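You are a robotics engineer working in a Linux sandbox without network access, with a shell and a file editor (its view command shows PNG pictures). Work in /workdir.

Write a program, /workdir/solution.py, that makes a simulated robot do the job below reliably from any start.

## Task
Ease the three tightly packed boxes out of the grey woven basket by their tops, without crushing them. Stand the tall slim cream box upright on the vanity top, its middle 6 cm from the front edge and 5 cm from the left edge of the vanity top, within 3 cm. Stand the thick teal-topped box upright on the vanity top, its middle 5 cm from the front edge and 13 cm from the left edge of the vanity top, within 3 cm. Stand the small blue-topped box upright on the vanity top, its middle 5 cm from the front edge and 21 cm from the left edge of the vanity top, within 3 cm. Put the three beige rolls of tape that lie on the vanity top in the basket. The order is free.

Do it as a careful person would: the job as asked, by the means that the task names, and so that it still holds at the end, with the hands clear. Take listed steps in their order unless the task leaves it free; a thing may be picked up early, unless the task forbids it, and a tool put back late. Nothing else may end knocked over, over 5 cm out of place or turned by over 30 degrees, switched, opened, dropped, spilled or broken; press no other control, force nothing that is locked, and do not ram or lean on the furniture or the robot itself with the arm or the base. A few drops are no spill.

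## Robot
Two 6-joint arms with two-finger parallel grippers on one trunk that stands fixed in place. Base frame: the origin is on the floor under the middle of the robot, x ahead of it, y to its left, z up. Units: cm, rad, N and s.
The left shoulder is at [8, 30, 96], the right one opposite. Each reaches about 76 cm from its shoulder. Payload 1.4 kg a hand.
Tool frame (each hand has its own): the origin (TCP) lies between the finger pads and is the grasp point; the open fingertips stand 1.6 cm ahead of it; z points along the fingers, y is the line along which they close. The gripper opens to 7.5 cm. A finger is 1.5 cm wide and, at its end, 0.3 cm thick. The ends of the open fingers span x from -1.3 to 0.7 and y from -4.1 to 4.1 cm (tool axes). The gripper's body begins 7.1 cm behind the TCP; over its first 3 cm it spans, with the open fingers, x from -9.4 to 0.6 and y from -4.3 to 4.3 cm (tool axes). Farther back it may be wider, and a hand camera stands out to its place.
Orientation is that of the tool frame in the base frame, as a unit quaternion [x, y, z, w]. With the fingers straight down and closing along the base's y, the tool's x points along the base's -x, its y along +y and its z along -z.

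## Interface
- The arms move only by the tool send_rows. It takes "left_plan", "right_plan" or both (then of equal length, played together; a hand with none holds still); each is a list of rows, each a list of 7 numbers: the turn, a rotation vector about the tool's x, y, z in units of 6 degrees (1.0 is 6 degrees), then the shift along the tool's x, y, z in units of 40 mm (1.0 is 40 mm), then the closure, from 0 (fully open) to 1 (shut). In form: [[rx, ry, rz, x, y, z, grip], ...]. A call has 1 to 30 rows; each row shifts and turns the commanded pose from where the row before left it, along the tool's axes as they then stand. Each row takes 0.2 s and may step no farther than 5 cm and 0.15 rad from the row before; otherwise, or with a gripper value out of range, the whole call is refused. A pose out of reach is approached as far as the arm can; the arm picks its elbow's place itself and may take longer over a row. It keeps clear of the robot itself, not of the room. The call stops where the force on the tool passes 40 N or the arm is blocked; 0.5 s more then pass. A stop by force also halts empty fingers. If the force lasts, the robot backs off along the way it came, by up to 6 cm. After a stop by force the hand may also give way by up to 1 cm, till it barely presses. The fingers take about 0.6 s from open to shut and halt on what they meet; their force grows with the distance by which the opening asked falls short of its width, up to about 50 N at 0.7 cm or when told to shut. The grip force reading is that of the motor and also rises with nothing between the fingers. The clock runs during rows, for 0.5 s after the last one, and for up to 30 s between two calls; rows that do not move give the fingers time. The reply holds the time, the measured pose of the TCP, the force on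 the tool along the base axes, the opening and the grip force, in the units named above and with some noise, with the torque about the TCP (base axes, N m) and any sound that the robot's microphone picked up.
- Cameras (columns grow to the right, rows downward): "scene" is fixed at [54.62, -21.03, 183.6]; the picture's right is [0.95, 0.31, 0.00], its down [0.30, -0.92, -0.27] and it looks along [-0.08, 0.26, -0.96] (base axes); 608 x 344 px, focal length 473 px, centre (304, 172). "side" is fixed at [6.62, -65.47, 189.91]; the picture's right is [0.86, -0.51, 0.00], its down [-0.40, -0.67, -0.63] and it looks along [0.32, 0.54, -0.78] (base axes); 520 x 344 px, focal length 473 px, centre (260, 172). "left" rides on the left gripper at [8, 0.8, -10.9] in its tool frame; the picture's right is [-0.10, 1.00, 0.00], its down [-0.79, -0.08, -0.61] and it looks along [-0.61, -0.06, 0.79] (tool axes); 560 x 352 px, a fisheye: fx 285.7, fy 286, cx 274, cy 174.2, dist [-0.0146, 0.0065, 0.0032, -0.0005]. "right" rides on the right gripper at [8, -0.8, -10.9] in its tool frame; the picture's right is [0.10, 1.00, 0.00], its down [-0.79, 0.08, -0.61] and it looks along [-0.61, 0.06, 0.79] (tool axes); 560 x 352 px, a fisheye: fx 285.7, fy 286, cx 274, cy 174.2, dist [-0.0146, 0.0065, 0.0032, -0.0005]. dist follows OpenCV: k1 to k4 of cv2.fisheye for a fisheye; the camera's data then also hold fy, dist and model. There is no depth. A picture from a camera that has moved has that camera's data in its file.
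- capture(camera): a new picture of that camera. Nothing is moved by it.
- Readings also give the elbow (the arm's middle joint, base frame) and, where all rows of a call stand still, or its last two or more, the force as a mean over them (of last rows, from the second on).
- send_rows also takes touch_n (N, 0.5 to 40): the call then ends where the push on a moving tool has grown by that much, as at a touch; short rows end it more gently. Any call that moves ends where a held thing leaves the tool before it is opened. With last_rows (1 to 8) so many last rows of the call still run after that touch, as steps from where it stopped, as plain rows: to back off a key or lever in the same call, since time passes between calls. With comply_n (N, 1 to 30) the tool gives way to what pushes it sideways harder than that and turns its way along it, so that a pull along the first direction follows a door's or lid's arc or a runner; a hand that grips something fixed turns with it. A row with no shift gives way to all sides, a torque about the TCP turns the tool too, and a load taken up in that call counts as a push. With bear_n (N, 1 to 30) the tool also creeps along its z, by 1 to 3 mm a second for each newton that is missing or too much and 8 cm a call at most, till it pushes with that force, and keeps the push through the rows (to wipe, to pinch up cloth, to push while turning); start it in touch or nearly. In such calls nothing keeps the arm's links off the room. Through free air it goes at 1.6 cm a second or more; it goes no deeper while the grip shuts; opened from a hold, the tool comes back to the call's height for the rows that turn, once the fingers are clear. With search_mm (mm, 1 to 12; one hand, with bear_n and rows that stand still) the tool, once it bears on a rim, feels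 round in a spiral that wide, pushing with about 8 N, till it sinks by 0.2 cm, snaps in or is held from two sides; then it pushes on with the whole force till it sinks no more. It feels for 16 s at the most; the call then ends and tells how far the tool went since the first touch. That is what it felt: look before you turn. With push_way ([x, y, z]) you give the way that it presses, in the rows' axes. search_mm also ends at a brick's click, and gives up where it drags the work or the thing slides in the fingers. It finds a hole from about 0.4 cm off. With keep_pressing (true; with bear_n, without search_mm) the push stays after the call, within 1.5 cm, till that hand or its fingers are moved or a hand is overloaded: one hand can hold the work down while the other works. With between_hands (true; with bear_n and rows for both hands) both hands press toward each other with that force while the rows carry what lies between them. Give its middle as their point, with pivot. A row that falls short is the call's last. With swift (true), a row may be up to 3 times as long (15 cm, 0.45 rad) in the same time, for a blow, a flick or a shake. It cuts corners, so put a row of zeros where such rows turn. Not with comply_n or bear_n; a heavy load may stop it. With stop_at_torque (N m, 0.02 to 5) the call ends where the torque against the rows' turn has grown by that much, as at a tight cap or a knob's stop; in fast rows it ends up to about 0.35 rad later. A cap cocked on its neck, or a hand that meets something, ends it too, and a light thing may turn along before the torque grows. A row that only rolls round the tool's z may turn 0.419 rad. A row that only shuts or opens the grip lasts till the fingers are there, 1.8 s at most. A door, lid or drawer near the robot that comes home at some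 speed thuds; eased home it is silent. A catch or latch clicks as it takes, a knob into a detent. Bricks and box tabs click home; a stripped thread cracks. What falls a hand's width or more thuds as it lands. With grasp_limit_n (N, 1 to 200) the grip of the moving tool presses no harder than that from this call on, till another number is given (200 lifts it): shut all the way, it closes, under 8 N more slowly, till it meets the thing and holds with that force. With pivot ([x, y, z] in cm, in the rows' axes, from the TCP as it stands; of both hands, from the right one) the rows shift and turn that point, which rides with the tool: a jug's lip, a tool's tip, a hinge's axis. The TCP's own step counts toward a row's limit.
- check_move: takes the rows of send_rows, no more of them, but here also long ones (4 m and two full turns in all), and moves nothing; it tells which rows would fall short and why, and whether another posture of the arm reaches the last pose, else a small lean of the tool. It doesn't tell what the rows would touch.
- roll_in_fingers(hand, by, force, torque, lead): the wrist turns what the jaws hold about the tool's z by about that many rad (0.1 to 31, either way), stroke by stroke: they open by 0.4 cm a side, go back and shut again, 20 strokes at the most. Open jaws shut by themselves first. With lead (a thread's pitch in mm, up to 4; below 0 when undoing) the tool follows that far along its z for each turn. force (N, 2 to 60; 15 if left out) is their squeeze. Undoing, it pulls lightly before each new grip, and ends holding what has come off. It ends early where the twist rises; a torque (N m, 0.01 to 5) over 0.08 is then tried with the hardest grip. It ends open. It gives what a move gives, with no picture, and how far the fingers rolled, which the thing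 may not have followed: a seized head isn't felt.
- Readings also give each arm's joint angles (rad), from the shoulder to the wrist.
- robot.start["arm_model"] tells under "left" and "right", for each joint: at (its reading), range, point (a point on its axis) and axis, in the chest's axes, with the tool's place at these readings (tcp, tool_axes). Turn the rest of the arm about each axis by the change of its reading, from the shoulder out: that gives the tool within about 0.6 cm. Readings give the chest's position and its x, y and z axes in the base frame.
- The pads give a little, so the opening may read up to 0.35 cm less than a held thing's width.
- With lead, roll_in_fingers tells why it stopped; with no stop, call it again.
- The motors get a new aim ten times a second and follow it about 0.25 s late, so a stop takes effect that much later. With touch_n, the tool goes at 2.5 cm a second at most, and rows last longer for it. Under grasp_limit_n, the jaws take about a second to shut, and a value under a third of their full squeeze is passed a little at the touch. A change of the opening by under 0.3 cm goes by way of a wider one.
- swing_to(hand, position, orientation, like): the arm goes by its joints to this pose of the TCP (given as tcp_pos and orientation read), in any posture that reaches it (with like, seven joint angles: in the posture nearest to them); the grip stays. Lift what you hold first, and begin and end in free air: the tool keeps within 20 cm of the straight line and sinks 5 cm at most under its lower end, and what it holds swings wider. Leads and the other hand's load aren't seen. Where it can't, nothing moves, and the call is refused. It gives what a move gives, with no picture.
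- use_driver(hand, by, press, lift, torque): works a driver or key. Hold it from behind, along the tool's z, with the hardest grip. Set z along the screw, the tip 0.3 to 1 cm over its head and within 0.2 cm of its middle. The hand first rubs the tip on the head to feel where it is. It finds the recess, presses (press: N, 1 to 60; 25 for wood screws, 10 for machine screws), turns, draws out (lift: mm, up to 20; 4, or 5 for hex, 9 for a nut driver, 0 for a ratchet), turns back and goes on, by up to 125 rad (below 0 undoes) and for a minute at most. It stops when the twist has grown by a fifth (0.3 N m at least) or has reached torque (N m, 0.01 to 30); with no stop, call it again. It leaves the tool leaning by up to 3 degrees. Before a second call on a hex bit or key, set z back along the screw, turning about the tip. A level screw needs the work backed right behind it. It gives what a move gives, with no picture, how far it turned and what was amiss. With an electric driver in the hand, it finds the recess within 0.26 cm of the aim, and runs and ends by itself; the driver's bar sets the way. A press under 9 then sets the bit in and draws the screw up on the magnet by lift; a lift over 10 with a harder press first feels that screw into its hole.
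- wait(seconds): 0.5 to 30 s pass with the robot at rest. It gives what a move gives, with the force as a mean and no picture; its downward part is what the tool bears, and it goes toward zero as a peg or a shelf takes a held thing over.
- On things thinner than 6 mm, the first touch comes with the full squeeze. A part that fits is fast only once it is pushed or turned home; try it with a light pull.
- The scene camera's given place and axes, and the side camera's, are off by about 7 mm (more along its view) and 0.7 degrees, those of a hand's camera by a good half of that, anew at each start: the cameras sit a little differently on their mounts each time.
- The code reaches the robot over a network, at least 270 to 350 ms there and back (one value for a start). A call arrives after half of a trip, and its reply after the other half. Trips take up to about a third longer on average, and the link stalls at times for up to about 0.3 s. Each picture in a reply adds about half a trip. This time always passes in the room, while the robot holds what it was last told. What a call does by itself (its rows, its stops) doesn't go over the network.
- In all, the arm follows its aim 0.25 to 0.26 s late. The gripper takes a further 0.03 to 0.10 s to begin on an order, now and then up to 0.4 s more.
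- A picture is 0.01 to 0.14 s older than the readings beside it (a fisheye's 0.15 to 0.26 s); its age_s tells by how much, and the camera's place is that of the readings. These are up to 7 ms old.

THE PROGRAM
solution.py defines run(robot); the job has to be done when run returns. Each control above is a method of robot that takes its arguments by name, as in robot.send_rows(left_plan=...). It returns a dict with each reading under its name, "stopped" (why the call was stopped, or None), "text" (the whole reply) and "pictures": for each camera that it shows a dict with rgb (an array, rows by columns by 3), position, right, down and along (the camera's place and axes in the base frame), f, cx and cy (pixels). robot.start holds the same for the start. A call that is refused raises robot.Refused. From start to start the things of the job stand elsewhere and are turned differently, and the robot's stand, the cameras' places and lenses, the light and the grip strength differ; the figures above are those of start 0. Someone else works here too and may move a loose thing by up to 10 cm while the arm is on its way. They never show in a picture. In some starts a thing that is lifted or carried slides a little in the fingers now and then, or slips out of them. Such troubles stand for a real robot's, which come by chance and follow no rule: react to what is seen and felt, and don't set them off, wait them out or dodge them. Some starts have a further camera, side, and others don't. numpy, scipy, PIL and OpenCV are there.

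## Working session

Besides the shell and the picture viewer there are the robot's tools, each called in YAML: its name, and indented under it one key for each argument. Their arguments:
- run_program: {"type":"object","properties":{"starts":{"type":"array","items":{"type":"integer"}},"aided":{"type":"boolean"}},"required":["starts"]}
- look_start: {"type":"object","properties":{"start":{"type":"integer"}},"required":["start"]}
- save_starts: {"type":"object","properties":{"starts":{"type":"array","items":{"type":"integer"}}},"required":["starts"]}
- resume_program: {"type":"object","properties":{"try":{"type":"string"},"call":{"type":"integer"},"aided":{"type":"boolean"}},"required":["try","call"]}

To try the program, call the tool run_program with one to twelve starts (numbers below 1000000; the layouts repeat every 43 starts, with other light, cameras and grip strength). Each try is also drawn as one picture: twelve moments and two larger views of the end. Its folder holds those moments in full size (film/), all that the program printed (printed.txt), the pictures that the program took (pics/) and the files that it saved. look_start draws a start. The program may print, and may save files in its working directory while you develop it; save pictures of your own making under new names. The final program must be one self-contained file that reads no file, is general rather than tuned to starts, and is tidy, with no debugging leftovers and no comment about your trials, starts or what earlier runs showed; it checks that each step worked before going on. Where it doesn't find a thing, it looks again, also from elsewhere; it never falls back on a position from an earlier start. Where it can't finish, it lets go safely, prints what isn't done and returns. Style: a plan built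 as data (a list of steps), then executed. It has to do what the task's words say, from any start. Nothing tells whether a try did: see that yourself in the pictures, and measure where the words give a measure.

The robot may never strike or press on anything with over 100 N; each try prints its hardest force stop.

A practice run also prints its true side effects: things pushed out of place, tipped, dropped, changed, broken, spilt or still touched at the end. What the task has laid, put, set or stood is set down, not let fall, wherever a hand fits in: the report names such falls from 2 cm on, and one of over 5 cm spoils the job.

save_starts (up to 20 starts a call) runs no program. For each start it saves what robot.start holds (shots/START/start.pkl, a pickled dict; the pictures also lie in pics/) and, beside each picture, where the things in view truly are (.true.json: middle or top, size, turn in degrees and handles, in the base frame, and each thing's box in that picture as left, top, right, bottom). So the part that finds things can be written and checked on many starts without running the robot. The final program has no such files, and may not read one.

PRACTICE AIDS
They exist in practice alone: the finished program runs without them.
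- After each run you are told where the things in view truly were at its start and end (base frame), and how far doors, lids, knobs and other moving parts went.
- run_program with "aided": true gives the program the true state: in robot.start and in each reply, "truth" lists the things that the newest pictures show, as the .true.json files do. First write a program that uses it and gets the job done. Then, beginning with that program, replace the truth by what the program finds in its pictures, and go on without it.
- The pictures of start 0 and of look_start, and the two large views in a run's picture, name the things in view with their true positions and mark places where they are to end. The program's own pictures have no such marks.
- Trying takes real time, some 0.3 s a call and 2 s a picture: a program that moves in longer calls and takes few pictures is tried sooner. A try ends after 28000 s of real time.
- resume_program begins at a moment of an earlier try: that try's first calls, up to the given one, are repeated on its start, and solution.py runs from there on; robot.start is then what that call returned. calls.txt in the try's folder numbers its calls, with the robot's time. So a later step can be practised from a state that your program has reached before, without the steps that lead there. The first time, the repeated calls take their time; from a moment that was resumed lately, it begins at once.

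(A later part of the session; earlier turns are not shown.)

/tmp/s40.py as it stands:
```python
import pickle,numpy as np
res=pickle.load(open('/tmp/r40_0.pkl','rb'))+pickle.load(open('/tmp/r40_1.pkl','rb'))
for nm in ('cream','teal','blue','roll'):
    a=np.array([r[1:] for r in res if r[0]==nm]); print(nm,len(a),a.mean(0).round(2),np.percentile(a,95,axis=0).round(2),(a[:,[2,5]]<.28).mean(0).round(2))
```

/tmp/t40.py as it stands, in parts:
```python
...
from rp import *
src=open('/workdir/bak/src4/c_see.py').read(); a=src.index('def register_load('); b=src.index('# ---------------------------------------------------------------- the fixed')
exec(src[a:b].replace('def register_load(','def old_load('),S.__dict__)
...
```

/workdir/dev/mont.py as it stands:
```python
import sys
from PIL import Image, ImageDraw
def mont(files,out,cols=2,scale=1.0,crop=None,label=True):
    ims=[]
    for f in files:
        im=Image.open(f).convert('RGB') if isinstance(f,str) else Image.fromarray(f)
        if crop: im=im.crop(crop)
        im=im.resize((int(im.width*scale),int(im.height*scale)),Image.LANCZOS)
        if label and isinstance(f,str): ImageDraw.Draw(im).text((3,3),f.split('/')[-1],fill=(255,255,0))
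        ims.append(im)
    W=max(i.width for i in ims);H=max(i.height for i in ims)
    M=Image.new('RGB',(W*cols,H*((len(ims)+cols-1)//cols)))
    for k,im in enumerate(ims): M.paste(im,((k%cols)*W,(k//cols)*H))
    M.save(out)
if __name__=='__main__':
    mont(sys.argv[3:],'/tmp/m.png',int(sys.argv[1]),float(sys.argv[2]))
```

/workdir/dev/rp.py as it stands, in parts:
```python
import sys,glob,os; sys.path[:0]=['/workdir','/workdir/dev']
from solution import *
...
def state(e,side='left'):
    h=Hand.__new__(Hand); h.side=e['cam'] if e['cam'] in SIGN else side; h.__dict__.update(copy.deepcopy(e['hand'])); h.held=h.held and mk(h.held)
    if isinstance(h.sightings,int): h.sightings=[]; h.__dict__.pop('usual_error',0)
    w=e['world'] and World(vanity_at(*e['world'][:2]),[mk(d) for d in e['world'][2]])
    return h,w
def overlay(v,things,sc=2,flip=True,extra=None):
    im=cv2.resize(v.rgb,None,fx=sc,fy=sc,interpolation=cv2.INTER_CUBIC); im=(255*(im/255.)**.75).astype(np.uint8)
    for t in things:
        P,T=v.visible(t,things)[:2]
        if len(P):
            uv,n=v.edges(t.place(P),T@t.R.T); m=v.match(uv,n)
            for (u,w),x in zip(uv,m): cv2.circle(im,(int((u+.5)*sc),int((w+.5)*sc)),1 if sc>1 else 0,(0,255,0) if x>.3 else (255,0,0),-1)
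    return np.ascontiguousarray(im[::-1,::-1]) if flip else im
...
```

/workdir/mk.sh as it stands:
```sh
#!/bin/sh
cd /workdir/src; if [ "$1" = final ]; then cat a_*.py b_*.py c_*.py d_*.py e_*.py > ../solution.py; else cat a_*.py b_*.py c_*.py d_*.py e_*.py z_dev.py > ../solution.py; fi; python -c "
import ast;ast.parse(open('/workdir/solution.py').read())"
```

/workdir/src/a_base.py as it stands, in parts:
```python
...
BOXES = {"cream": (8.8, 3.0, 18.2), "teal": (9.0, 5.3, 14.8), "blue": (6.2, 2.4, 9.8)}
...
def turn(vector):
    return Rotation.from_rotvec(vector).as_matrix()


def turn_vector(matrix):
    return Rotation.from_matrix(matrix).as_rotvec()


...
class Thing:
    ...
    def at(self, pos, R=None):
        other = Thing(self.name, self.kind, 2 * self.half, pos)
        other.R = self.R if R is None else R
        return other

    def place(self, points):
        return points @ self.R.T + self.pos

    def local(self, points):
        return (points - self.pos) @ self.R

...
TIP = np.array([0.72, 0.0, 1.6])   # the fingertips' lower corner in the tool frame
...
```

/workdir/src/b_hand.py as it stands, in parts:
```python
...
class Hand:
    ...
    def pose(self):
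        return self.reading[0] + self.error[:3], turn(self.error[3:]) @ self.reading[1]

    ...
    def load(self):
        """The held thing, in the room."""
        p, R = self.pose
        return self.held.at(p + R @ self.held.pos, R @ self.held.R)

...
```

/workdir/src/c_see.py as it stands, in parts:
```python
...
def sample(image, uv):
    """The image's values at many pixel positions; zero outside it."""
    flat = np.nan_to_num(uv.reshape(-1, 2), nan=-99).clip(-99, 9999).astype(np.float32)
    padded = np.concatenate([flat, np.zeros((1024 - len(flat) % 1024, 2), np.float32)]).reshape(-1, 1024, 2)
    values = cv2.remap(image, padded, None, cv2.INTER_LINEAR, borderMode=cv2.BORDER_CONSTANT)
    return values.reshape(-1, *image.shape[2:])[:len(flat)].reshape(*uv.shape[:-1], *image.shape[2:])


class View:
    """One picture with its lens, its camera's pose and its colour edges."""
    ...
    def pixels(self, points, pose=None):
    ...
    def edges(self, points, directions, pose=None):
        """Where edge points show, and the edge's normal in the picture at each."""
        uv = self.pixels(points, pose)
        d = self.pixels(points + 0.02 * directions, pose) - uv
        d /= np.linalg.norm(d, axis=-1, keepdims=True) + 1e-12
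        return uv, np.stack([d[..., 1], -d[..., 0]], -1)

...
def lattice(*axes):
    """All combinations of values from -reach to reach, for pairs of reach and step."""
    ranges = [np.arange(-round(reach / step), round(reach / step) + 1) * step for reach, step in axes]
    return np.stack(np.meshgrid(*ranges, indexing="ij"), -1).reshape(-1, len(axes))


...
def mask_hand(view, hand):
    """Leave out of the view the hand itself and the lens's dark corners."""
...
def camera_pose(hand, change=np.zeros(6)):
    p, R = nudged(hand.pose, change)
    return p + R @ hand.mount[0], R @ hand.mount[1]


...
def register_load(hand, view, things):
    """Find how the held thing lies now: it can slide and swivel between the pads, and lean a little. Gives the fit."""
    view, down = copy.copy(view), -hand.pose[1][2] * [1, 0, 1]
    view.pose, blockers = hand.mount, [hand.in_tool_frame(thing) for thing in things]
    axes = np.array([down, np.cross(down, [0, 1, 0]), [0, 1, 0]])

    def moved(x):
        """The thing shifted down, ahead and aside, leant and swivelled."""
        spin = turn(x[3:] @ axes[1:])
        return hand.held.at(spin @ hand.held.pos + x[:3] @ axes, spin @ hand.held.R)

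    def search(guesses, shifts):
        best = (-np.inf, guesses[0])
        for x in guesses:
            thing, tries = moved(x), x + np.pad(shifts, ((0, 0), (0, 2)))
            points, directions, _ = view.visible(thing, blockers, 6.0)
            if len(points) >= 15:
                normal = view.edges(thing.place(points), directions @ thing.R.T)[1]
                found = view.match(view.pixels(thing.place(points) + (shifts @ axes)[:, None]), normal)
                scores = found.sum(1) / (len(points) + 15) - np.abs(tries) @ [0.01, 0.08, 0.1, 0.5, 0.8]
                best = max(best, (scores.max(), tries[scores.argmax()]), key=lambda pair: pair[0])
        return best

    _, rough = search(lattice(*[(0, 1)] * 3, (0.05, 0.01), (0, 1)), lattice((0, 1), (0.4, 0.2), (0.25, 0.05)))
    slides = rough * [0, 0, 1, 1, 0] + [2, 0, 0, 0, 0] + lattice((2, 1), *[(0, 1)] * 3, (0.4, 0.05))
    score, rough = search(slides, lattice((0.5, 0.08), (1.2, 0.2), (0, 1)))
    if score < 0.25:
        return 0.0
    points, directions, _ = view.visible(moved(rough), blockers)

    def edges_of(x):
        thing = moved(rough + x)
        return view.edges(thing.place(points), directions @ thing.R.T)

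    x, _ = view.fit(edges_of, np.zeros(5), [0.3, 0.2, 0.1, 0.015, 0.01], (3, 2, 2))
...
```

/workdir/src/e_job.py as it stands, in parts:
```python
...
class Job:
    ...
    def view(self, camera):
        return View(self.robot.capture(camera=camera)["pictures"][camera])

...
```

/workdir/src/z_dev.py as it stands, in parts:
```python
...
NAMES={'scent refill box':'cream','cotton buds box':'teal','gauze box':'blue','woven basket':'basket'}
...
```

View /tmp/m.png

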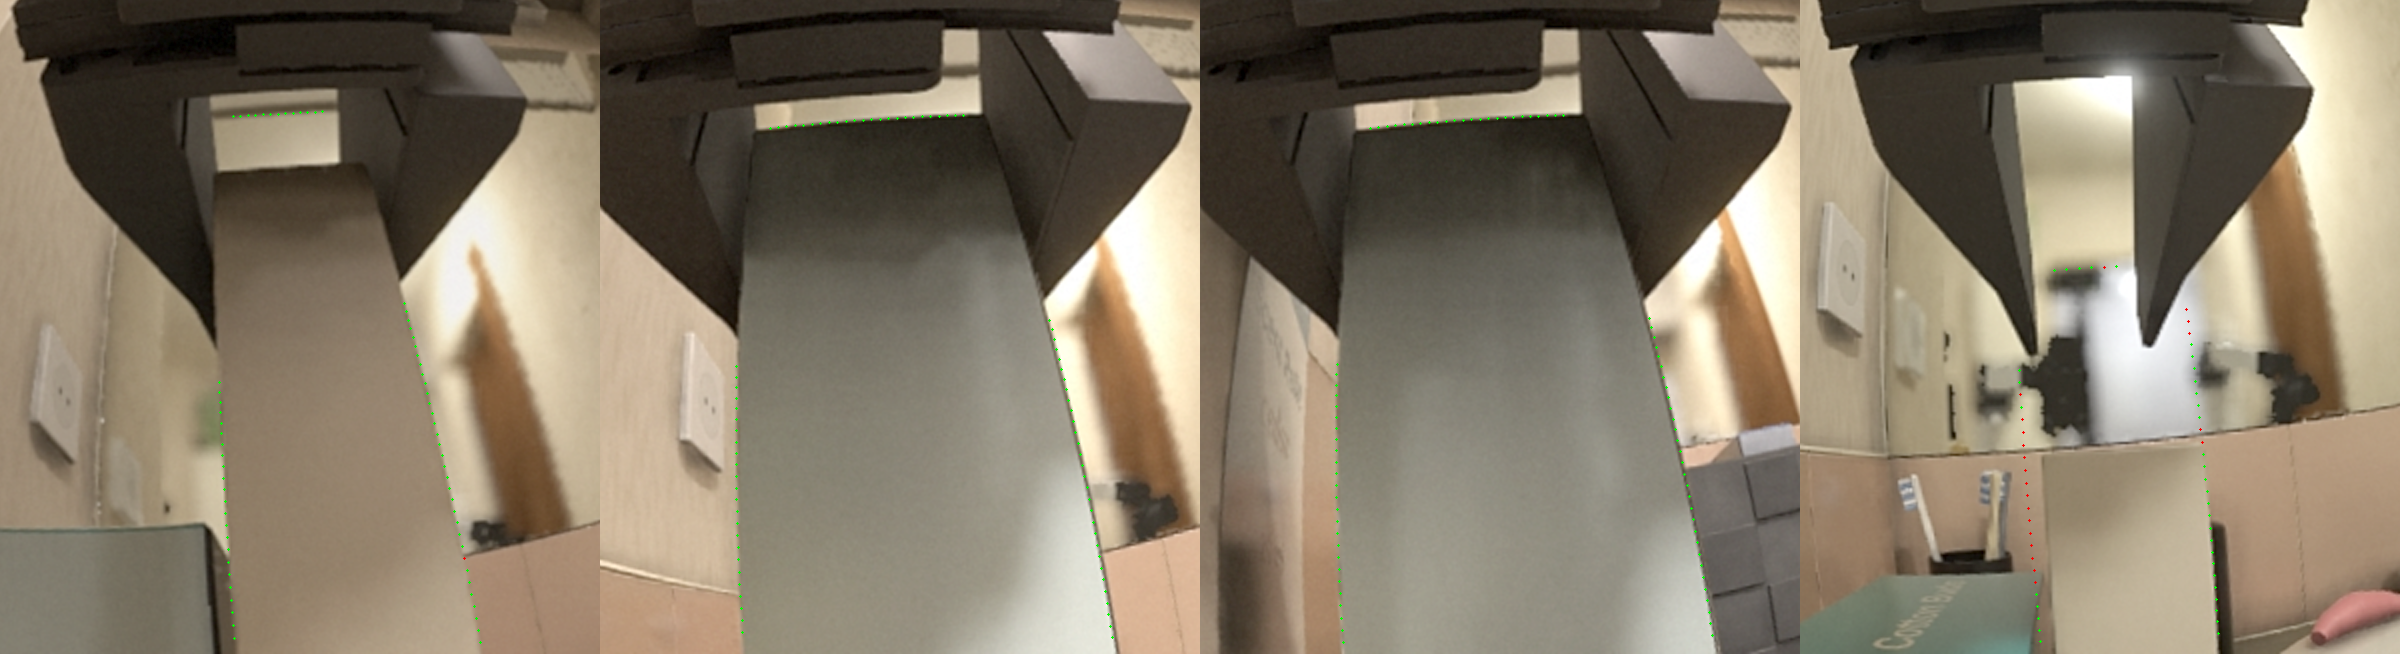

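```bash
cd /workdir && cat > /tmp/t42.py <<'E'
import sys; sys.path.insert(0,'/workdir/dev')
from rp import *
cases=pickle.load(open('/tmp/held.pkl','rb')); out=[]
for d,k,e,sh in cases:
    h,w=state(e)
    if h.held.kind!='box': continue
    tr=[x for x in e['truth'] if NAMES.get(x['name'])==h.held.name]
    if not tr: continue
    v=View(e['pic']); mask_hand(v,h); v.pose=h.mount
    down=-h.pose[1][2]*[1,0,1]; dz=h.load.pos[2]-tr[0]['centre'][2]
    if abs(dz)>3: continue
    t=h.held.at(h.held.pos+dz*down); x,y,z=t.half; sx=np.sign(t.local(h.mount[0])[0])
    P=t.place(np.array([[sx*x,u,z] for u in np.linspace(-.55,.55,7)*y])); s=np.arange(-3,4,.05)
    uv=v.pixels(P+s[:,None,None]*down); n=v.edges(P,np.tile([0,1.,0],(7,1)))[1]
    g=np.linalg.norm((sample(v.gx,uv)*n[:,:1]+sample(v.gy,uv)*n[:,1:]).mean(1),axis=1)*(sample(v.free,uv).mean(1)>.5)
    depth=(TIP-P[3])@down
    near=np.abs(s)<.55; i=np.argmax(g*near); s0=s[i]
    inside=(s>s0+.35)&(s<depth+1.0)
    out.append((d,k,h.held.name,g[i],g[inside].max() if inside.any() else 0,g[s<s0-.35].max(),s0,depth,v.grain))
for n in BOXES:
    a=np.array([o[3:] for o in out if o[2]==n]); print(n,len(a)); 
    for j,l in enumerate(('top','inside','outside')): print('  ',l,(1000*np.percentile(a[:,j],[0,2,10,50,90,98,100])).round(0))
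    print('   inside/top',np.percentile(a[:,1]/a[:,0],[50,90,98,100]).round(2),'outside/top',np.percentile(a[:,2]/a[:,0],[50,90,98,100]).round(2),'grain',np.percentile(a[:,5],[0,50,100])*1000)
for o in out:
    if o[4]>.4*o[3] or o[3]<.02: print(o[:3],np.round(o[3:],3))
E
timeout 560 python /tmp/t42.py | head -60
```

```text
cream 141
   top [ 17.  27.  79. 129. 170. 185. 197.]
   inside [ 5.  6.  7.  9. 12. 13. 51.]
   outside [ 0.  0.  1.  8. 68. 92. 93.]
   inside/top [0.07 0.12 0.47 0.81] outside/top [0.06 0.59 1.41 2.17] grain [2.18 3.13 5.95]
teal 145
   top [  3.   5.  31. 137. 169. 183. 191.]
   inside [ 4.  5.  6.  8. 11. 12. 13.]
   outside [ 0.  0.  0.  0. 26. 71. 80.]
   inside/top [0.06 0.26 1.78 2.34] outside/top [0.   0.24 0.51 0.59] grain [2.22 3.07 5.46]
blue 143
   top [  3.  23.  49.  90. 139. 150. 155.]
   inside [ 1.  1.  2.  6. 11. 17. 29.]
   outside [ 4.  6.  7. 10. 46. 64. 84.]
   inside/top [0.06 0.12 0.53 0.81] outside/top [ 0.11  0.71  1.96 21.77] grain [2.35 3.15 5.52]
('028_start101', 23, 'teal') [0.01 0.01 0.   0.15 3.93 0.01]
('028_start101', 24, 'teal') [0.01 0.01 0.   0.45 3.8  0.01]
('028_start101', 25, 'teal') [0.   0.01 0.   0.55 3.85 0.01]
('028_start101', 26, 'teal') [0.01 0.01 0.   0.4  3.77 0.01]
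('028_start101', 27, 'teal') [0.   0.01 0.   0.45 4.04 0.01]
('028_start101', 29, 'teal') [0.01 0.01 0.   0.4  4.   0.01]
('028_start101', 30, 'teal') [0.   0.01 0.   0.45 3.94 0.01]
('028_start110', 16, 'cream') [ 0.02  0.01  0.02 -0.5   2.18  0.  ]
('028_start97', 38, 'blue') [ 0.03  0.01  0.05 -0.45  1.19  0.  ]
('028_start97', 39, 'blue') [ 0.04  0.02  0.04 -0.35  1.12  0.  ]
('030_start140', 39, 'blue') [ 0.03  0.02  0.05 -0.5   1.19  0.  ]
('030_start146', 63, 'blue') [ 0.04  0.02  0.01 -0.2   1.47  0.  ]
('030_start146', 64, 'blue') [ 0.04  0.02  0.01 -0.15  1.47  0.  ]
('030_start146', 66, 'blue') [ 0.04  0.03  0.01 -0.35  1.41  0.  ]
('030_start157', 12, 'cream') [ 0.06  0.05  0.06 -0.4   2.54  0.  ]
('030_start157', 15, 'cream') [ 0.03  0.01  0.04 -0.05  2.24  0.01]
('030_start157', 17, 'cream') [0.02 0.01 0.04 0.25 2.27 0.01]
('030_start157', 18, 'cream') [0.02 0.01 0.04 0.1  2.1  0.01]
('030_start168', 60, 'teal') [0.02 0.01 0.   0.3  3.94 0.  ]
('030_start168', 74, 'blue') [ 0.01  0.    0.03 -0.45  0.35  0.  ]
('030_start168', 75, 'blue') [ 0.    0.    0.06 -0.05  0.85  0.  ]
('030_start170', 30, 'teal') [0.02 0.01 0.   0.25 4.28 0.01]
```

```bash
cd /workdir && python - <<'E'
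import sys; sys.path.insert(0,'/workdir/dev'); from ed import *
sub(C,'def register_load(','''def slide_of(view, box, down):
    """How far a held box has slid down. Its near face is plain, so its top is at the lowest edge across that."""
    corner = box.half * [np.sign(box.local(view.pose[0])[0]), 0.55, 1]
    rim = box.place(np.linspace(corner, corner * [1, -1, 1], 7))
    slides = np.arange((TIP - rim[3]) @ down + 1.0, -1.0, -0.05)
    uv = view.pixels(rim + slides[:, None, None] * down)
    strength = np.linalg.norm((sample(view.gy, uv) * sample(view.free, uv)[..., None]).mean(1), axis=1)
    edges = np.flatnonzero((strength[:-1] > 0.025) & (strength[:-1] >= strength[1:]))
    return slides[edges[0]] if len(edges) else 0.0


def register_load(''')
sub(C,'''    axes = np.array([down, np.cross(down, [0, 1, 0]), [0, 1, 0]])

    def moved(x):
        """The thing shifted down, ahead and aside, leant and swivelled."""
        spin = turn(x[3:] @ axes[1:])
        return hand.held.at(spin @ hand.held.pos + x[:3] @ axes, spin @ hand.held.R)
''','''    held, axes = hand.held, np.array([down, np.cross(down, [0, 1, 0]), [0, 1, 0]])
    if held.kind == "box":
        held = held.at(held.pos + slide_of(view, held, down) * down)

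    def moved(x):
        """The thing shifted down, ahead and aside, leant and swivelled."""
        spin = turn(x[3:] @ axes[1:])
        return held.at(spin @ held.pos + x[:3] @ axes, spin @ held.R)
''')
sub(C,"[0.01, 0.08, 0.1, 0.5, 0.8]","[0.1, 0.08, 0.1, 0.5, 0.8]")
sub(C,'''    slides = rough * [0, 0, 1, 1, 0] + [2, 0, 0, 0, 0] + lattice((2, 1), *[(0, 1)] * 3, (0.4, 0.05))
    score, rough = search(slides, lattice((0.5, 0.08), (1.2, 0.2), (0, 1)))
''','''    swivels = rough * [0, 0, 1, 1, 0] + lattice(*[(0, 1)] * 4, (0.4, 0.05))
    score, rough = search(swivels, lattice((1.0, 0.08), (1.2, 0.2), (0, 1)))
''')
E
./mk.sh; export OMP_NUM_THREADS=1; timeout 560 python /tmp/t40.py 0 & timeout 560 python /tmp/t40.py 1; wait; python /tmp/s40.py
```

```text
028_start108 64 roll 1 [0.98 0.56 0.6  1.01 0.08 0.59]
029_start125 43 teal [0.21 0.26 0.92 1.01 0.41 0.75]
029_start125 48 teal [0.25 0.04 0.86 1.15 0.06 0.82]
029_start125 70 roll 2 [ 0.44 13.53  0.65  1.04  1.92  0.52]
030_start140 44 blue [0.54 0.08 0.87 0.66 5.1  0.88]
030_start146 10 cream [3.42 0.51 0.45 2.16 0.55 0.4 ]
030_start168 85 roll 1 [1.12 1.3  0.57 1.12 1.51 0.56]
cream 142 [0.46 1.38 0.68 0.37 0.74 0.74] [0.82 3.8  0.81 0.65 2.14 0.84] [0. 0.]
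teal 146 [0.28 0.81 0.83 0.28 0.35 0.85] [0.55 1.93 0.92 0.58 0.87 0.92] [0. 0.]
blue 143 [0.33 2.21 0.78 0.34 0.47 0.82] [0.67 6.55 0.87 0.63 1.19 0.88] [0.01 0.01]
roll 60 [0.61 1.27 0.63 0.49 0.7  0.6 ] [1.19 5.29 0.8  0.9  1.74 0.79] [0.03 0.05]
```

```bash
cd /workdir && cat > /tmp/t43.py <<'E'
import sys; sys.path.insert(0,'/workdir/dev')
from rp import *
cases=pickle.load(open('/tmp/held.pkl','rb')); held=None; ims=[]
for d,k,e,sh in cases:
    if d!='029_start125' or e['hand']['held']['name']!='teal': continue
    h,w=state(e); v=View(e['pic']); mask_hand(v,h); v.pose=camera_pose(h); h.held=held or h.held
    t=[x for x in e['truth'] if NAMES.get(x['name'])==h.held.name][0]
    s=register_load(h,v,w); held=h.held; print(k,h.load.pos-t['centre']-sh,round(s,2),held.pos,np.degrees(turn_vector(h.load.R))); ims.append(overlay(v,[h.load],1)[:,130:440])
mont(ims,'/tmp/m.png',7)
E
python /tmp/t43.py
```

```text
41 [-0.3   0.05  0.01] 0.74 [ 4.37 -0.15  1.38] [-0.06  2.04  0.04]
42 [-0.5  -0.08 -0.63] 0.71 [ 4.46 -0.16  1.31] [0.28 1.32 0.01]
43 [-0.62 -0.37 -0.71] 0.75 [ 4.6  -0.19  1.21] [-0.01  1.41  0.28]
44 [-0.34 -0.38 -0.64] 0.69 [ 4.45 -0.17  1.29] [0.19 1.54 0.03]
45 [-0.48  0.39 -0.63] 0.72 [4.52 0.23 1.26] [1.24 3.01 5.29]
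47 [-0.61  0.12 -0.71] 0.77 [4.5  0.22 1.29] [0.75 2.87 5.18]
48 [-0.62  0.24 -0.94] 0.82 [4.7  0.29 1.17] [-0.24  1.03  5.08]
```

```bash
cd /workdir && wc -l src/*.py && cat src/a_base.py
```

```text
  302 src/a_base.py
  208 src/b_hand.py
  406 src/c_see.py
  186 src/d_find.py
  600 src/e_job.py
  127 src/z_dev.py
 1829 total
"""Unpack three boxes from a basket on a vanity top and put three rolls of tape in it.

The fixed cameras give a model of the scene. Before each close move the working hand's own
camera is matched to that model, which tells where the fingers truly are. The left hand stands
the boxes; the rolls are put in by whichever hand gets lower into the basket.
Lengths are in cm and angles in rad, but for the hand's heading and tilt (degrees).
"""
import copy
import itertools
from typing import NamedTuple

import cv2
import numpy as np
from scipy.spatial.transform import Rotation

TOP = 85.0                    # height of the vanity top
SLAB, NOSE = 3.4, 1.5         # its thickness, and the radius of its rounded front edge
WALL_JOINT = 1.1              # how far the wall's tiles and sealant stand over its left edge
BASKET = (10.8, 12.8, 8.8)    # outer size
BASKET_WALL = 0.4
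ROLL = (5.16, 5.16, 1.6)
ROLL_HOLE = 1.21              # radius
BOXES = {"cream": (8.8, 3.0, 18.2), "teal": (9.0, 5.3, 14.8), "blue": (6.2, 2.4, 9.8)}
ROLLS = ("roll 1", "roll 2", "roll 3")
UP = np.array([0.0, 0.0, 1.0])


class Trouble(Exception):
    """A step did not work out."""


# ---------------------------------------------------------------- geometry

def turn(vector):
    return Rotation.from_rotvec(vector).as_matrix()


def turn_vector(matrix):
    return Rotation.from_matrix(matrix).as_rotvec()


def about(axis, angle):
    """Rotation about a base axis, for one angle or many."""
    return turn(np.multiply.outer(angle, np.eye(3)[axis]))


def nearest_rotation(columns):
    u, _, vt = np.linalg.svd(np.array(columns, float).T)
    return u @ vt


def aim(heading, tilt):
    """Tool orientation with level jaws, the fingers tilted from straight down toward the heading."""
    return about(2, np.radians(heading)) @ about(1, -np.radians(tilt)) @ np.diag([-1.0, 1.0, -1.0])


def patch(a, b, c, d, step):
    """Points on the four-sided face that spans from edge a-b to edge c-d."""
    a, b, c, d = np.array([a, b, c, d], float)
    m = int(max(np.linalg.norm(b - a), np.linalg.norm(d - c)) / step) + 2
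    n = int(max(np.linalg.norm(c - a), np.linalg.norm(d - b)) / step) + 2
    return np.linspace(np.linspace(a, b, m), np.linspace(c, d, m), n).reshape(-1, 3)


def segment(a, b, step):
    """Points on a straight edge, and its direction at each."""
    a, b = np.array([a, b], float)
    length = np.linalg.norm(b - a)
    n = max(2, int(length / step))
    return a + ((np.arange(n) + 0.5) / n)[:, None] * (b - a), np.tile((b - a) / length, (n, 1))


def join(parts):
    return tuple(np.concatenate(column) for column in zip(*parts))


def stack(poses):
    return tuple(np.array(part) for part in zip(*poses))


def box_distance(points, half):
    d = np.abs(points) - half
    return np.sqrt((np.maximum(d, 0) ** 2).sum(-1)) + np.minimum(d.max(-1), 0)


def between(a, b, step=1.0, angle=0.08):
    """Poses on the straight way from pose a to pose b, without a."""
    spin = turn_vector(b[1] @ a[1].T)
    n = int(max(np.linalg.norm(b[0] - a[0]) / step, np.linalg.norm(spin) / angle)) + 1
    s = np.arange(1, n + 1)[:, None] / n
    return a[0] + s * (b[0] - a[0]), turn(s * spin) @ a[1]


def through(poses, step=1.0, angle=0.08):
    return join([between(a, b, step, angle) for a, b in zip(poses, poses[1:])])


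def apart(a, b):
    """How unlike two poses are, a turn counting as the way that it takes the wrist."""
    return np.hypot(np.linalg.norm(a[0] - b[0]), 12 * np.linalg.norm(a[1] - b[1]))


def shifted(pose, by):
    return pose[0] + by, pose[1]


class Thing:
    """A box, a roll or the basket: its size, its pose and how well that is known."""

    def __init__(self, name, kind, size, pos, yaw=0.0):
        self.name, self.kind = name, kind
        self.half = np.array(size, float) / 2
        self.pos, self.R = np.array(pos, float), about(2, yaw)
        self.doubt = 0.4

    @property
    def yaw(self):
        return np.arctan2(self.R[1, 0], self.R[0, 0])

    @property
    def top(self):
        return self.pos[2] + np.abs(self.R[2]) @ self.half

    @property
    def foot(self):
        return 2 * self.pos[2] - self.top

    def at(self, pos, R=None):
        other = Thing(self.name, self.kind, 2 * self.half, pos)
        other.R = self.R if R is None else R
        return other

    def place(self, points):
        return points @ self.R.T + self.pos

    def local(self, points):
        return (points - self.pos) @ self.R

    def distance(self, points):
        q = self.local(points)
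        if self.kind == "roll":
            return box_distance(np.stack([np.hypot(q[..., 0], q[..., 1]), q[..., 2]], -1), self.half[1:])
        outside = box_distance(q, self.half)
        if self.kind == "box":
            return outside
        hollow = self.half + [-BASKET_WALL, -BASKET_WALL, 20]
        return np.maximum(outside, -box_distance(q - (20 + BASKET_WALL) * UP, hollow))

    def skin(self):
        """Points on its sides, in its own frame."""
        n = 20 if self.kind == "roll" else 4
        a = (np.arange(n + 1) + 0.5) * 2 * np.pi / n
        ring = np.c_[np.cos(a), np.sin(a), np.ones(n + 1)] * self.half
        if self.kind != "roll":
            ring[:, :2] *= np.sqrt(2)
        flip = np.array([1, 1, -1])
        return np.concatenate([patch(p, q, p * flip, q * flip, 1.5) for p, q in zip(ring, ring[1:])])


def vanity_at(front, left):
    return Thing("vanity", "vanity", (50, 100, SLAB), (front + 25, left - 50, TOP - SLAB / 2))


class World:
    """The vanity top, and the things on it by name. What is lost from sight still counts as being in the way."""

    def __init__(self, vanity, things, lost=()):
        self.vanity = vanity
        self.things = {thing.name: thing for thing in things}
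        self.lost = {thing.name: thing for thing in lost if thing.name not in self.things}
        self.known = {**self.things, **self.lost}

    @property
    def front(self):
        return self.vanity.pos[0] - self.vanity.half[0]

    @property
    def left(self):
        return self.vanity.pos[1] + self.vanity.half[1]

    def __getitem__(self, name):
        if name not in self.things:
            raise Trouble(f"the {name} is not to be seen")
        return self.things[name]

    def __iter__(self):
        return iter(self.things.values())

    def without(self, *names):
        return World(self.vanity, [thing for thing in self if thing.name not in names], self.lost.values())

    def including(self, *things):
        return World(self.vanity, [*self, *things], self.lost.values())

    def losing(self, *things):
        return World(self.vanity, self.without(*(thing.name for thing in things)), [*self.lost.values(), *things])

    def in_basket(self, thing):
        basket = self.known["basket"]
        return bool((np.abs(basket.local(thing.pos)[:2]) < basket.half[:2] - 0.5).all())

    def landed(self, thing):
        """The thing standing upright on what is below it."""
        floor = TOP + BASKET_WALL * self.in_basket(thing)
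        return thing.at([*thing.pos[:2], floor + thing.half[2]], about(2, thing.yaw))

    def distances(self, points):
        """For the fixed parts and each thing: its kind and its distance from the points."""
        q = points - [self.front, self.left, TOP]
        yield "top", box_distance(q - [50, 0, -50], np.array([50, 200, 50]))
        yield "wall", np.minimum(box_distance(q - [48, 49.2, -27.2], np.full(3, 50)),
                                 box_distance(q - [53, 50.3, 0], np.array([50, 50, 45])))
        oval = np.hypot((q[..., 0] - 26.5) / 23.5, (q[..., 1] + 49.7) / 26.7)
        yield "basin", np.hypot(np.maximum((oval - 1) * 25 + 1.8, 0), np.maximum(q[..., 2], 0)) - 1.9
        for thing in self.known.values():
            packed = thing.kind == "box" and self.in_basket(thing)
            yield "packed" if packed else thing.kind, thing.distance(points)


# ---------------------------------------------------------------- the arm's build

SIGN = {"left": 1, "right": -1}
JOINTS = [0, 1, 3, 4, 5, 6]   # the readings that belong to real joints
UPPER_ARM, FOREARM, FOREARM_BEND = 26.4, np.hypot(24.5, 6.0), np.arctan2(6.0, 24.5)
WRIST_LINK, WRIST_TO_TCP = 7.4, np.array([4.4, 0.0, 16.63])
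WRIST_AXES = np.array([[0, 0, 1.0], [0, 1, 0], [-1, 0, 0]])
LIMITS = np.array([[-2.58, 3.01], [-1.53, 2.05], [0.04, 3.05], [-1.53, 1.53], [0.04, 3.10], [-2.05, 2.05]])
STRETCH = 51.2                # from shoulder to wrist, with the elbow still a little bent
TIP = np.array([0.72, 0.0, 1.6])   # the fingertips' lower corner in the tool frame
OPEN = 7.5


def shoulder(side):
    return np.array([6.0, 30.0 * SIGN[side], 96.0])


def inverse(side, p, R):
    """Joint angles for many tool poses, and how far each stretches the arm."""
    sign = SIGN[side]
    wrist = p - R @ WRIST_TO_TCP - shoulder(side)
    swing = np.arctan2(wrist[:, 1], wrist[:, 0])
    local = about(2, -swing) @ R
    yaw = np.arcsin(np.clip(local[:, 1, 2], -1, 1))
    pitch = np.arctan2(-local[:, 2, 2], local[:, 0, 2])
    r = np.hypot(wrist[:, 0], wrist[:, 1]) - 2 - WRIST_LINK * np.cos(pitch)
    h = wrist[:, 2] + WRIST_LINK * np.sin(pitch)
    stretch = np.hypot(r, h)
    bend = np.arccos(np.clip((stretch ** 2 - UPPER_ARM ** 2 - FOREARM ** 2) / (2 * UPPER_ARM * FOREARM), -1, 0.993))
    lean = np.arctan2(r, h) - np.arctan2(FOREARM * np.sin(bend), UPPER_ARM + FOREARM * np.cos(bend))
    elbow = bend + FOREARM_BEND
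    rest = (about(1, pitch) @ about(2, yaw) @ WRIST_AXES).transpose(0, 2, 1) @ local
    roll = np.arctan2(rest[:, 1, 0], rest[:, 0, 0])
    q = [-sign * swing, lean, elbow, pitch - lean - elbow + np.pi / 2, np.pi / 2 + sign * yaw, -sign * roll]
    return np.stack(q, 1), stretch


def forward(side, q):
    """Tool poses for many sets of joint angles."""
    sign = SIGN[side]
    fore = q[:, 1] + q[:, 2] - FOREARM_BEND
    pitch = q[:, 1] + q[:, 2] + q[:, 3] - np.pi / 2
    r = 2 + UPPER_ARM * np.sin(q[:, 1]) + FOREARM * np.sin(fore) + WRIST_LINK * np.cos(pitch)
    h = UPPER_ARM * np.cos(q[:, 1]) + FOREARM * np.cos(fore) - WRIST_LINK * np.sin(pitch)
    swing = -sign * q[:, 0]
    R = (about(2, swing) @ about(1, pitch) @ about(2, sign * (q[:, 4] - np.pi / 2))
         @ WRIST_AXES @ about(2, -sign * q[:, 5]))
    return shoulder(side) + np.c_[r * np.cos(swing), r * np.sin(swing), h] + R @ WRIST_TO_TCP, R


def mirrored(points, side):
    """Points of the left hand, as that hand has them."""
    return points * np.array([1, SIGN[side], 1])


def finger_points():
    """One finger's surface, its pad at y = 0. Sections: z, upper x, thickness below and above."""
    sections = [(1.6, -0.75, 0.3, 0.3), (-1.45, -3.3, 0.62, 0.45), (-5.2, -8.4, 2.3, 2.0), (-6.6, -9.4, 2.3, 2.3)]
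    rings = [[(0.72, 0, z), (0.72, low, z), (x, high, z), (x, 0, z)] for z, x, low, high in sections]
    faces = [patch(a[i], a[i - 1], b[i], b[i - 1], 1.3) for a, b in zip(rings, rings[1:]) for i in range(4)]
    return np.unique(np.concatenate(faces).round(2), axis=0)


def body_balls():
    """The gripper's body, motor, wrist and camera as balls: x, y, z and radius."""
    faces = [patch((0.65, -4.3, -7.1), (0.65, 4.3, -7.1), (0.65, -4.3, -10), (0.65, 4.3, -10), 1.5),
             patch((0.65, -4.3, -7.1), (0.65, 4.3, -7.1), (-9.4, -4.3, -7.1), (-9.4, 4.3, -7.1), 2.2)]
    faces += [patch((0.65, y, -7.1), (-9.4, y, -7.1), (0.65, y, -10), (-9.4, y, -10), 1.7) for y in (-4.3, 4.3)]
    plate = np.concatenate(faces)
    return np.concatenate([np.c_[plate, np.zeros(len(plate))],
                           [[-4.4, 0, z, 3.4] for z in (-12, -14.5, -17, -20)],
                           [[x, 0.4, -12.5, 1.0] for x in np.arange(-1, 8, 1.2)],
                           [[8.7, 0.8, -11.9, 1.7]]])


FINGER, BODY = finger_points(), body_balls()


def hand_balls(side, gap):
    finger = FINGER + [0, gap / 2, 0]
    fingers = np.r_[finger, finger * [1, -1, 1]]
    return np.r_[np.c_[fingers, np.zeros(len(fingers))], BODY * [1, SIGN[side], 1, 1]]
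```

```bash
cd /workdir && cat src/b_hand.py
```

```text
# ---------------------------------------------------------------- moving a hand

PLAY = np.radians([0.21, 0.76, 0.47, 0.36, 0.36, 0.27])   # how far friction holds each joint back


class Hand:
    """Moves one hand along true poses, making up for friction and for the readings' error."""

    def __init__(self, robot, side):
        self.robot, self.side = robot, side
        self.error = np.zeros(6)   # true pose less read pose: shift and turn
        self.sightings = []        # poses at which the camera has told the error, and that error
        self.mount = None          # the camera's true pose in the tool frame
        self.sag = np.zeros(6)     # what the joints trail by, whichever way they go
        self.empty_sag = self.sag  # the same before it took up its load
        self.closure = 0.0
        self.held = None           # the thing in the fingers, in the tool frame
        self.read(robot.start)
        self.command = self.reading

    def read(self, reply):
        self.reading = (np.array(reply[self.side + "_tcp_pos"], float),
                        Rotation.from_quat(reply[self.side + "_orientation"]).as_matrix())
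        self.gap = reply[self.side + "_finger_gap"]
        self.elbow = np.array(reply[self.side + "_elbow"], float)

    @property
    def pose(self):
        return self.reading[0] + self.error[:3], turn(self.error[3:]) @ self.reading[1]

    def in_tool_frame(self, thing):
        p, R = self.pose
        return thing.at((thing.pos - p) @ R, R.T @ thing.R)

    @property
    def load(self):
        """The held thing, in the room."""
        p, R = self.pose
        return self.held.at(p + R @ self.held.pos, R @ self.held.R)

    def usual_error(self, pose):
        """The error to expect at a pose, from that seen at like poses."""
        if not self.sightings:
            return self.error
        weights = [(1 + (apart(pose, seen) / 6) ** 2) ** -2 for seen, _ in self.sightings]
        return np.average([error for _, error in self.sightings], 0, weights)

    def joints(self, p, R):
        return inverse(self.side, p - self.error[:3], turn(-self.error[3:]) @ R)

    def reaches(self, p, R, spare=0.0):
        q, stretch = self.joints(p, R)
        room = 0.03 + 0.08 * spare
        return (stretch < STRETCH - spare) & (q > LIMITS[:, 0] + room).all(1) & (q < LIMITS[:, 1] - room).all(1)

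    def send(self, rows, **options):
        for i in range(0, len(rows), 30):
            try:
                reply = self.robot.send_rows(**{self.side + "_plan": rows[i:i + 30]}, **options)
            except self.robot.Refused as refusal:
                raise Trouble(f"a move was refused: {refusal}")
            self.read(reply)
            if reply["stopped"]:
                self.command = self.reading
                raise Trouble(f"a move was stopped: {reply['stopped']}")

    def move(self, *poses, speed=2.0, free=True):
        """Go through the poses at speed cm a row, through free air unless told otherwise. Gives what is left of the way."""
        start, before = self.pose, self.error
        if self.sightings and min(apart(poses[-1], start), apart(poses[-1], self.sightings[-1][0])) > 8:
            self.error = self.usual_error(poses[-1])
        p, R = join([stack([start]), through([start, *poses], speed, 0.03 * min(speed + 0.6, 3))])
        errors = np.linspace(before, self.error, len(p))
        q, stretch = inverse(self.side, p - errors[:, :3], turn(-errors[:, 3:]) @ R)
        if stretch[1:].max() > STRETCH + 1.0 or (q[1:] < LIMITS[:, 0] - 0.02).any() or (q[1:] > LIMITS[:, 1] + 0.02).any():
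            self.error = before
            raise Trouble("the way leads out of reach")
        way = np.clip(np.diff(q, axis=0) / np.radians(0.06), -1, 1)
        commands = [self.command, *zip(*forward(self.side, q[1:] + PLAY * way + self.sag))]
        commands = [self.command, *zip(*through(commands, 4.5, 0.14))]
        self.command = commands[-1]
        self.send([[*map(float, turn_vector(a[1].T @ b[1]) / np.radians(6)),
                    *map(float, a[1].T @ (b[0] - a[0]) / 4), self.closure] for a, b in zip(commands, commands[1:])])
        left = poses[-1][0] - self.pose[0]
        if free and np.linalg.norm(left / [1.3, 1.3, 3.0]) > 1:
            self.move(shifted(self.pose, -left / np.linalg.norm(left)), free=False)
            raise Trouble("the hand was held back")
        if free:
            short = q[-1] - self.joints(*stack([self.pose]))[0][0]
            self.sag = np.clip(self.sag + 0.3 * short, -0.03, 0.03)
        return left

    def settle(self, pose, within=0.15, speed=1.0):
        """Go to the pose and correct what is left."""
        for _ in range(4):
            left = np.linalg.norm(pose[0] - self.pose[0])
            if left < within and np.linalg.norm(turn_vector(pose[1] @ self.pose[1].T)) < 0.015:
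                break
            self.move(pose, speed=speed)
        return np.linalg.norm(pose[0] - self.pose[0])

    def open_to(self, gap, rows=1):
        closure = float(np.clip(1 - gap / OPEN, 0, 1))
        steps = np.linspace(1 - self.gap / OPEN, closure, rows + 1)[1:].clip(0, 1)
        self.closure = closure
        self.send([[0.0] * 6 + [float(c)] for c in (*steps, closure)])

    def shut(self, force):
        self.closure = 1.0
        self.send([[0.0] * 6 + [1.0]] * 4, grasp_limit_n=force)


# ---------------------------------------------------------------- planning

MARGIN = {"box": 0.7, "packed": 0.3, "basket": 0.3, "roll": 0.3, "wall": 0.5, "basin": 0.2, "top": 0.1}
DIP = 2.0   # how far a travelling hand may sink under its way


def loaded_balls(hand, gap, held):
    skin = np.zeros((0, 3)) if held is None else held.place(held.skin())
    return np.r_[hand_balls(hand.side, gap), np.c_[skin, np.zeros(len(skin))]]


def room(hand, world, p, R, gap, held=None, low=False):
    """For each pose, the least distance of the hand and its load from anything, beyond the margin.

    With low, the fingertips are meant to come close to the vanity top.
    """
    balls = loaded_balls(hand, gap, held)
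    least = np.empty(len(p))
    for i in range(0, len(p), 64):
        points = p[i:i + 64, None] + balls[:, :3] @ R[i:i + 64].transpose(0, 2, 1)
        least[i:i + 64] = np.min([((d - balls[:, 3]).min(1) - MARGIN[kind]) * (6 if low and kind == "top" else 1)
                                  for kind, d in world.distances(points)], 0)
    return least


def headroom(hand, world, p, R, gap, held):
    """For each pose, how far below it the hand and its load can get when they come straight down."""
    balls = loaded_balls(hand, gap, held)
    balls = balls[balls[:, 0] > -4.5]
    cell, corner = 0.15, np.array([world.front - 25, world.left - 60])
    floor = np.dstack([np.moveaxis(np.indices((450, 450)), 0, -1) * cell + corner, np.zeros((450, 450))])
    sink = np.full(len(p), np.inf)
    for radius in np.unique(balls[:, 3]):
        heights = np.where(floor[..., 0] > world.front - 1 - radius, TOP + 1.0, 0.0)
        heights[floor[..., 1] > world.left - 2 - radius] = 200
        for thing in world.known.values():
            margin = MARGIN[thing.kind] + 0.25
            over = thing.distance(floor + thing.pos[2] * UP) < margin + radius
            heights[over] = np.maximum(heights[over], thing.top + margin)
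        points = p[:, None] + balls[balls[:, 3] == radius, :3] @ R.transpose(0, 2, 1)
        i, j = np.moveaxis(np.rint((points[..., :2] - corner) / cell).astype(int).clip(0, 449), -1, 0)
        sink = np.minimum(sink, (points[..., 2] - radius - heights[i, j]).min(1))
    return sink


def route(hand, world, goal):
    """The shortest of a set of ways to the goal that keeps well clear of everything, most of all of what is below."""
    start, gap, held = hand.pose, hand.gap, hand.held
    ends = room(hand, world, *stack([start, goal]), gap, held)
    slack = np.clip(STRETCH - hand.joints(*stack([start, goal]))[1].max() - 0.1, -0.6, 0.0)

    def merit(a, b):
        """Zero for a straight leg with all the room that is wanted, less for a tighter one."""
        p, R = between(a, b, 1.1, 0.1)
        if not hand.reaches(p, R, slack).all():
            return -np.inf
        far = np.linalg.norm(p[:, None] - [start[0], goal[0]], axis=2)
        wanted = (ends + 0.15 * far).min(1).clip(None, 1.5)
        free = room(hand, world, p, R, gap, held)
        if (free < np.minimum(wanted, 0) - 0.2).any():
            return -np.inf
        dipped = p - np.clip(0.7 * far.min(1, keepdims=True) - 0.5, 0, DIP) * UP
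        return min(0.0, (np.minimum(free, room(hand, world, dipped, R, gap, held)) - wanted).min())

    asides = [np.array([-back, 0.0, up]) for back in (0, 2, 4.5, 9, 15) for up in (0, 2, 4.5, 9, 15)]
    outs, ins = ([(merit(end, shifted(end, aside)), shifted(end, aside)) for aside in asides] for end in (start, goal))
    ways = [(min(first, last), [start, a, b, goal]) for (first, a), (last, b) in itertools.product(outs, ins)]
    ways.sort(key=lambda entry: sum(np.linalg.norm(b[0] - a[0]) for a, b in zip(entry[1], entry[1][1:])))
    best, way = -np.inf, None
    for bound, poses in ways:
        if bound > best + 0.15 and (found := min(bound, merit(*poses[1:3]))) > best + 0.15:
            best, way = found, poses
    if way is None:
        raise Trouble("there is no free way")
    return [b for a, b in zip(way, way[1:]) if apart(a, b) > 1e-6] or [goal]


def grasp_pose(thing, heading, tilt, ahead, height):
    """The pose whose fingertip corner lies that far ahead of the thing's middle, at that height."""
    R = aim(heading, tilt)
    tip = thing.pos + about(2, np.radians(heading)) @ [ahead, 0, 0]
    return np.array([tip[0], tip[1], height]) - R @ TIP, R


def carried(pose, thing, target):
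    """Where the hand must go from this pose to bring the thing it holds to the target's pose."""
    spin = target.R @ thing.R.T
    return target.pos + spin @ (pose[0] - thing.pos), spin @ pose[1]


def backed(pose, distance, slope):
    """The pose drawn back toward the wrist, on a line that climbs at slope degrees."""
    level = pose[1][:, 2] - pose[1][:, 0]
    level = level * [1, 1, 0] / np.hypot(level[0], level[1])
    return shifted(pose, distance * (UP * np.sin(np.radians(slope)) - level * np.cos(np.radians(slope))))
```

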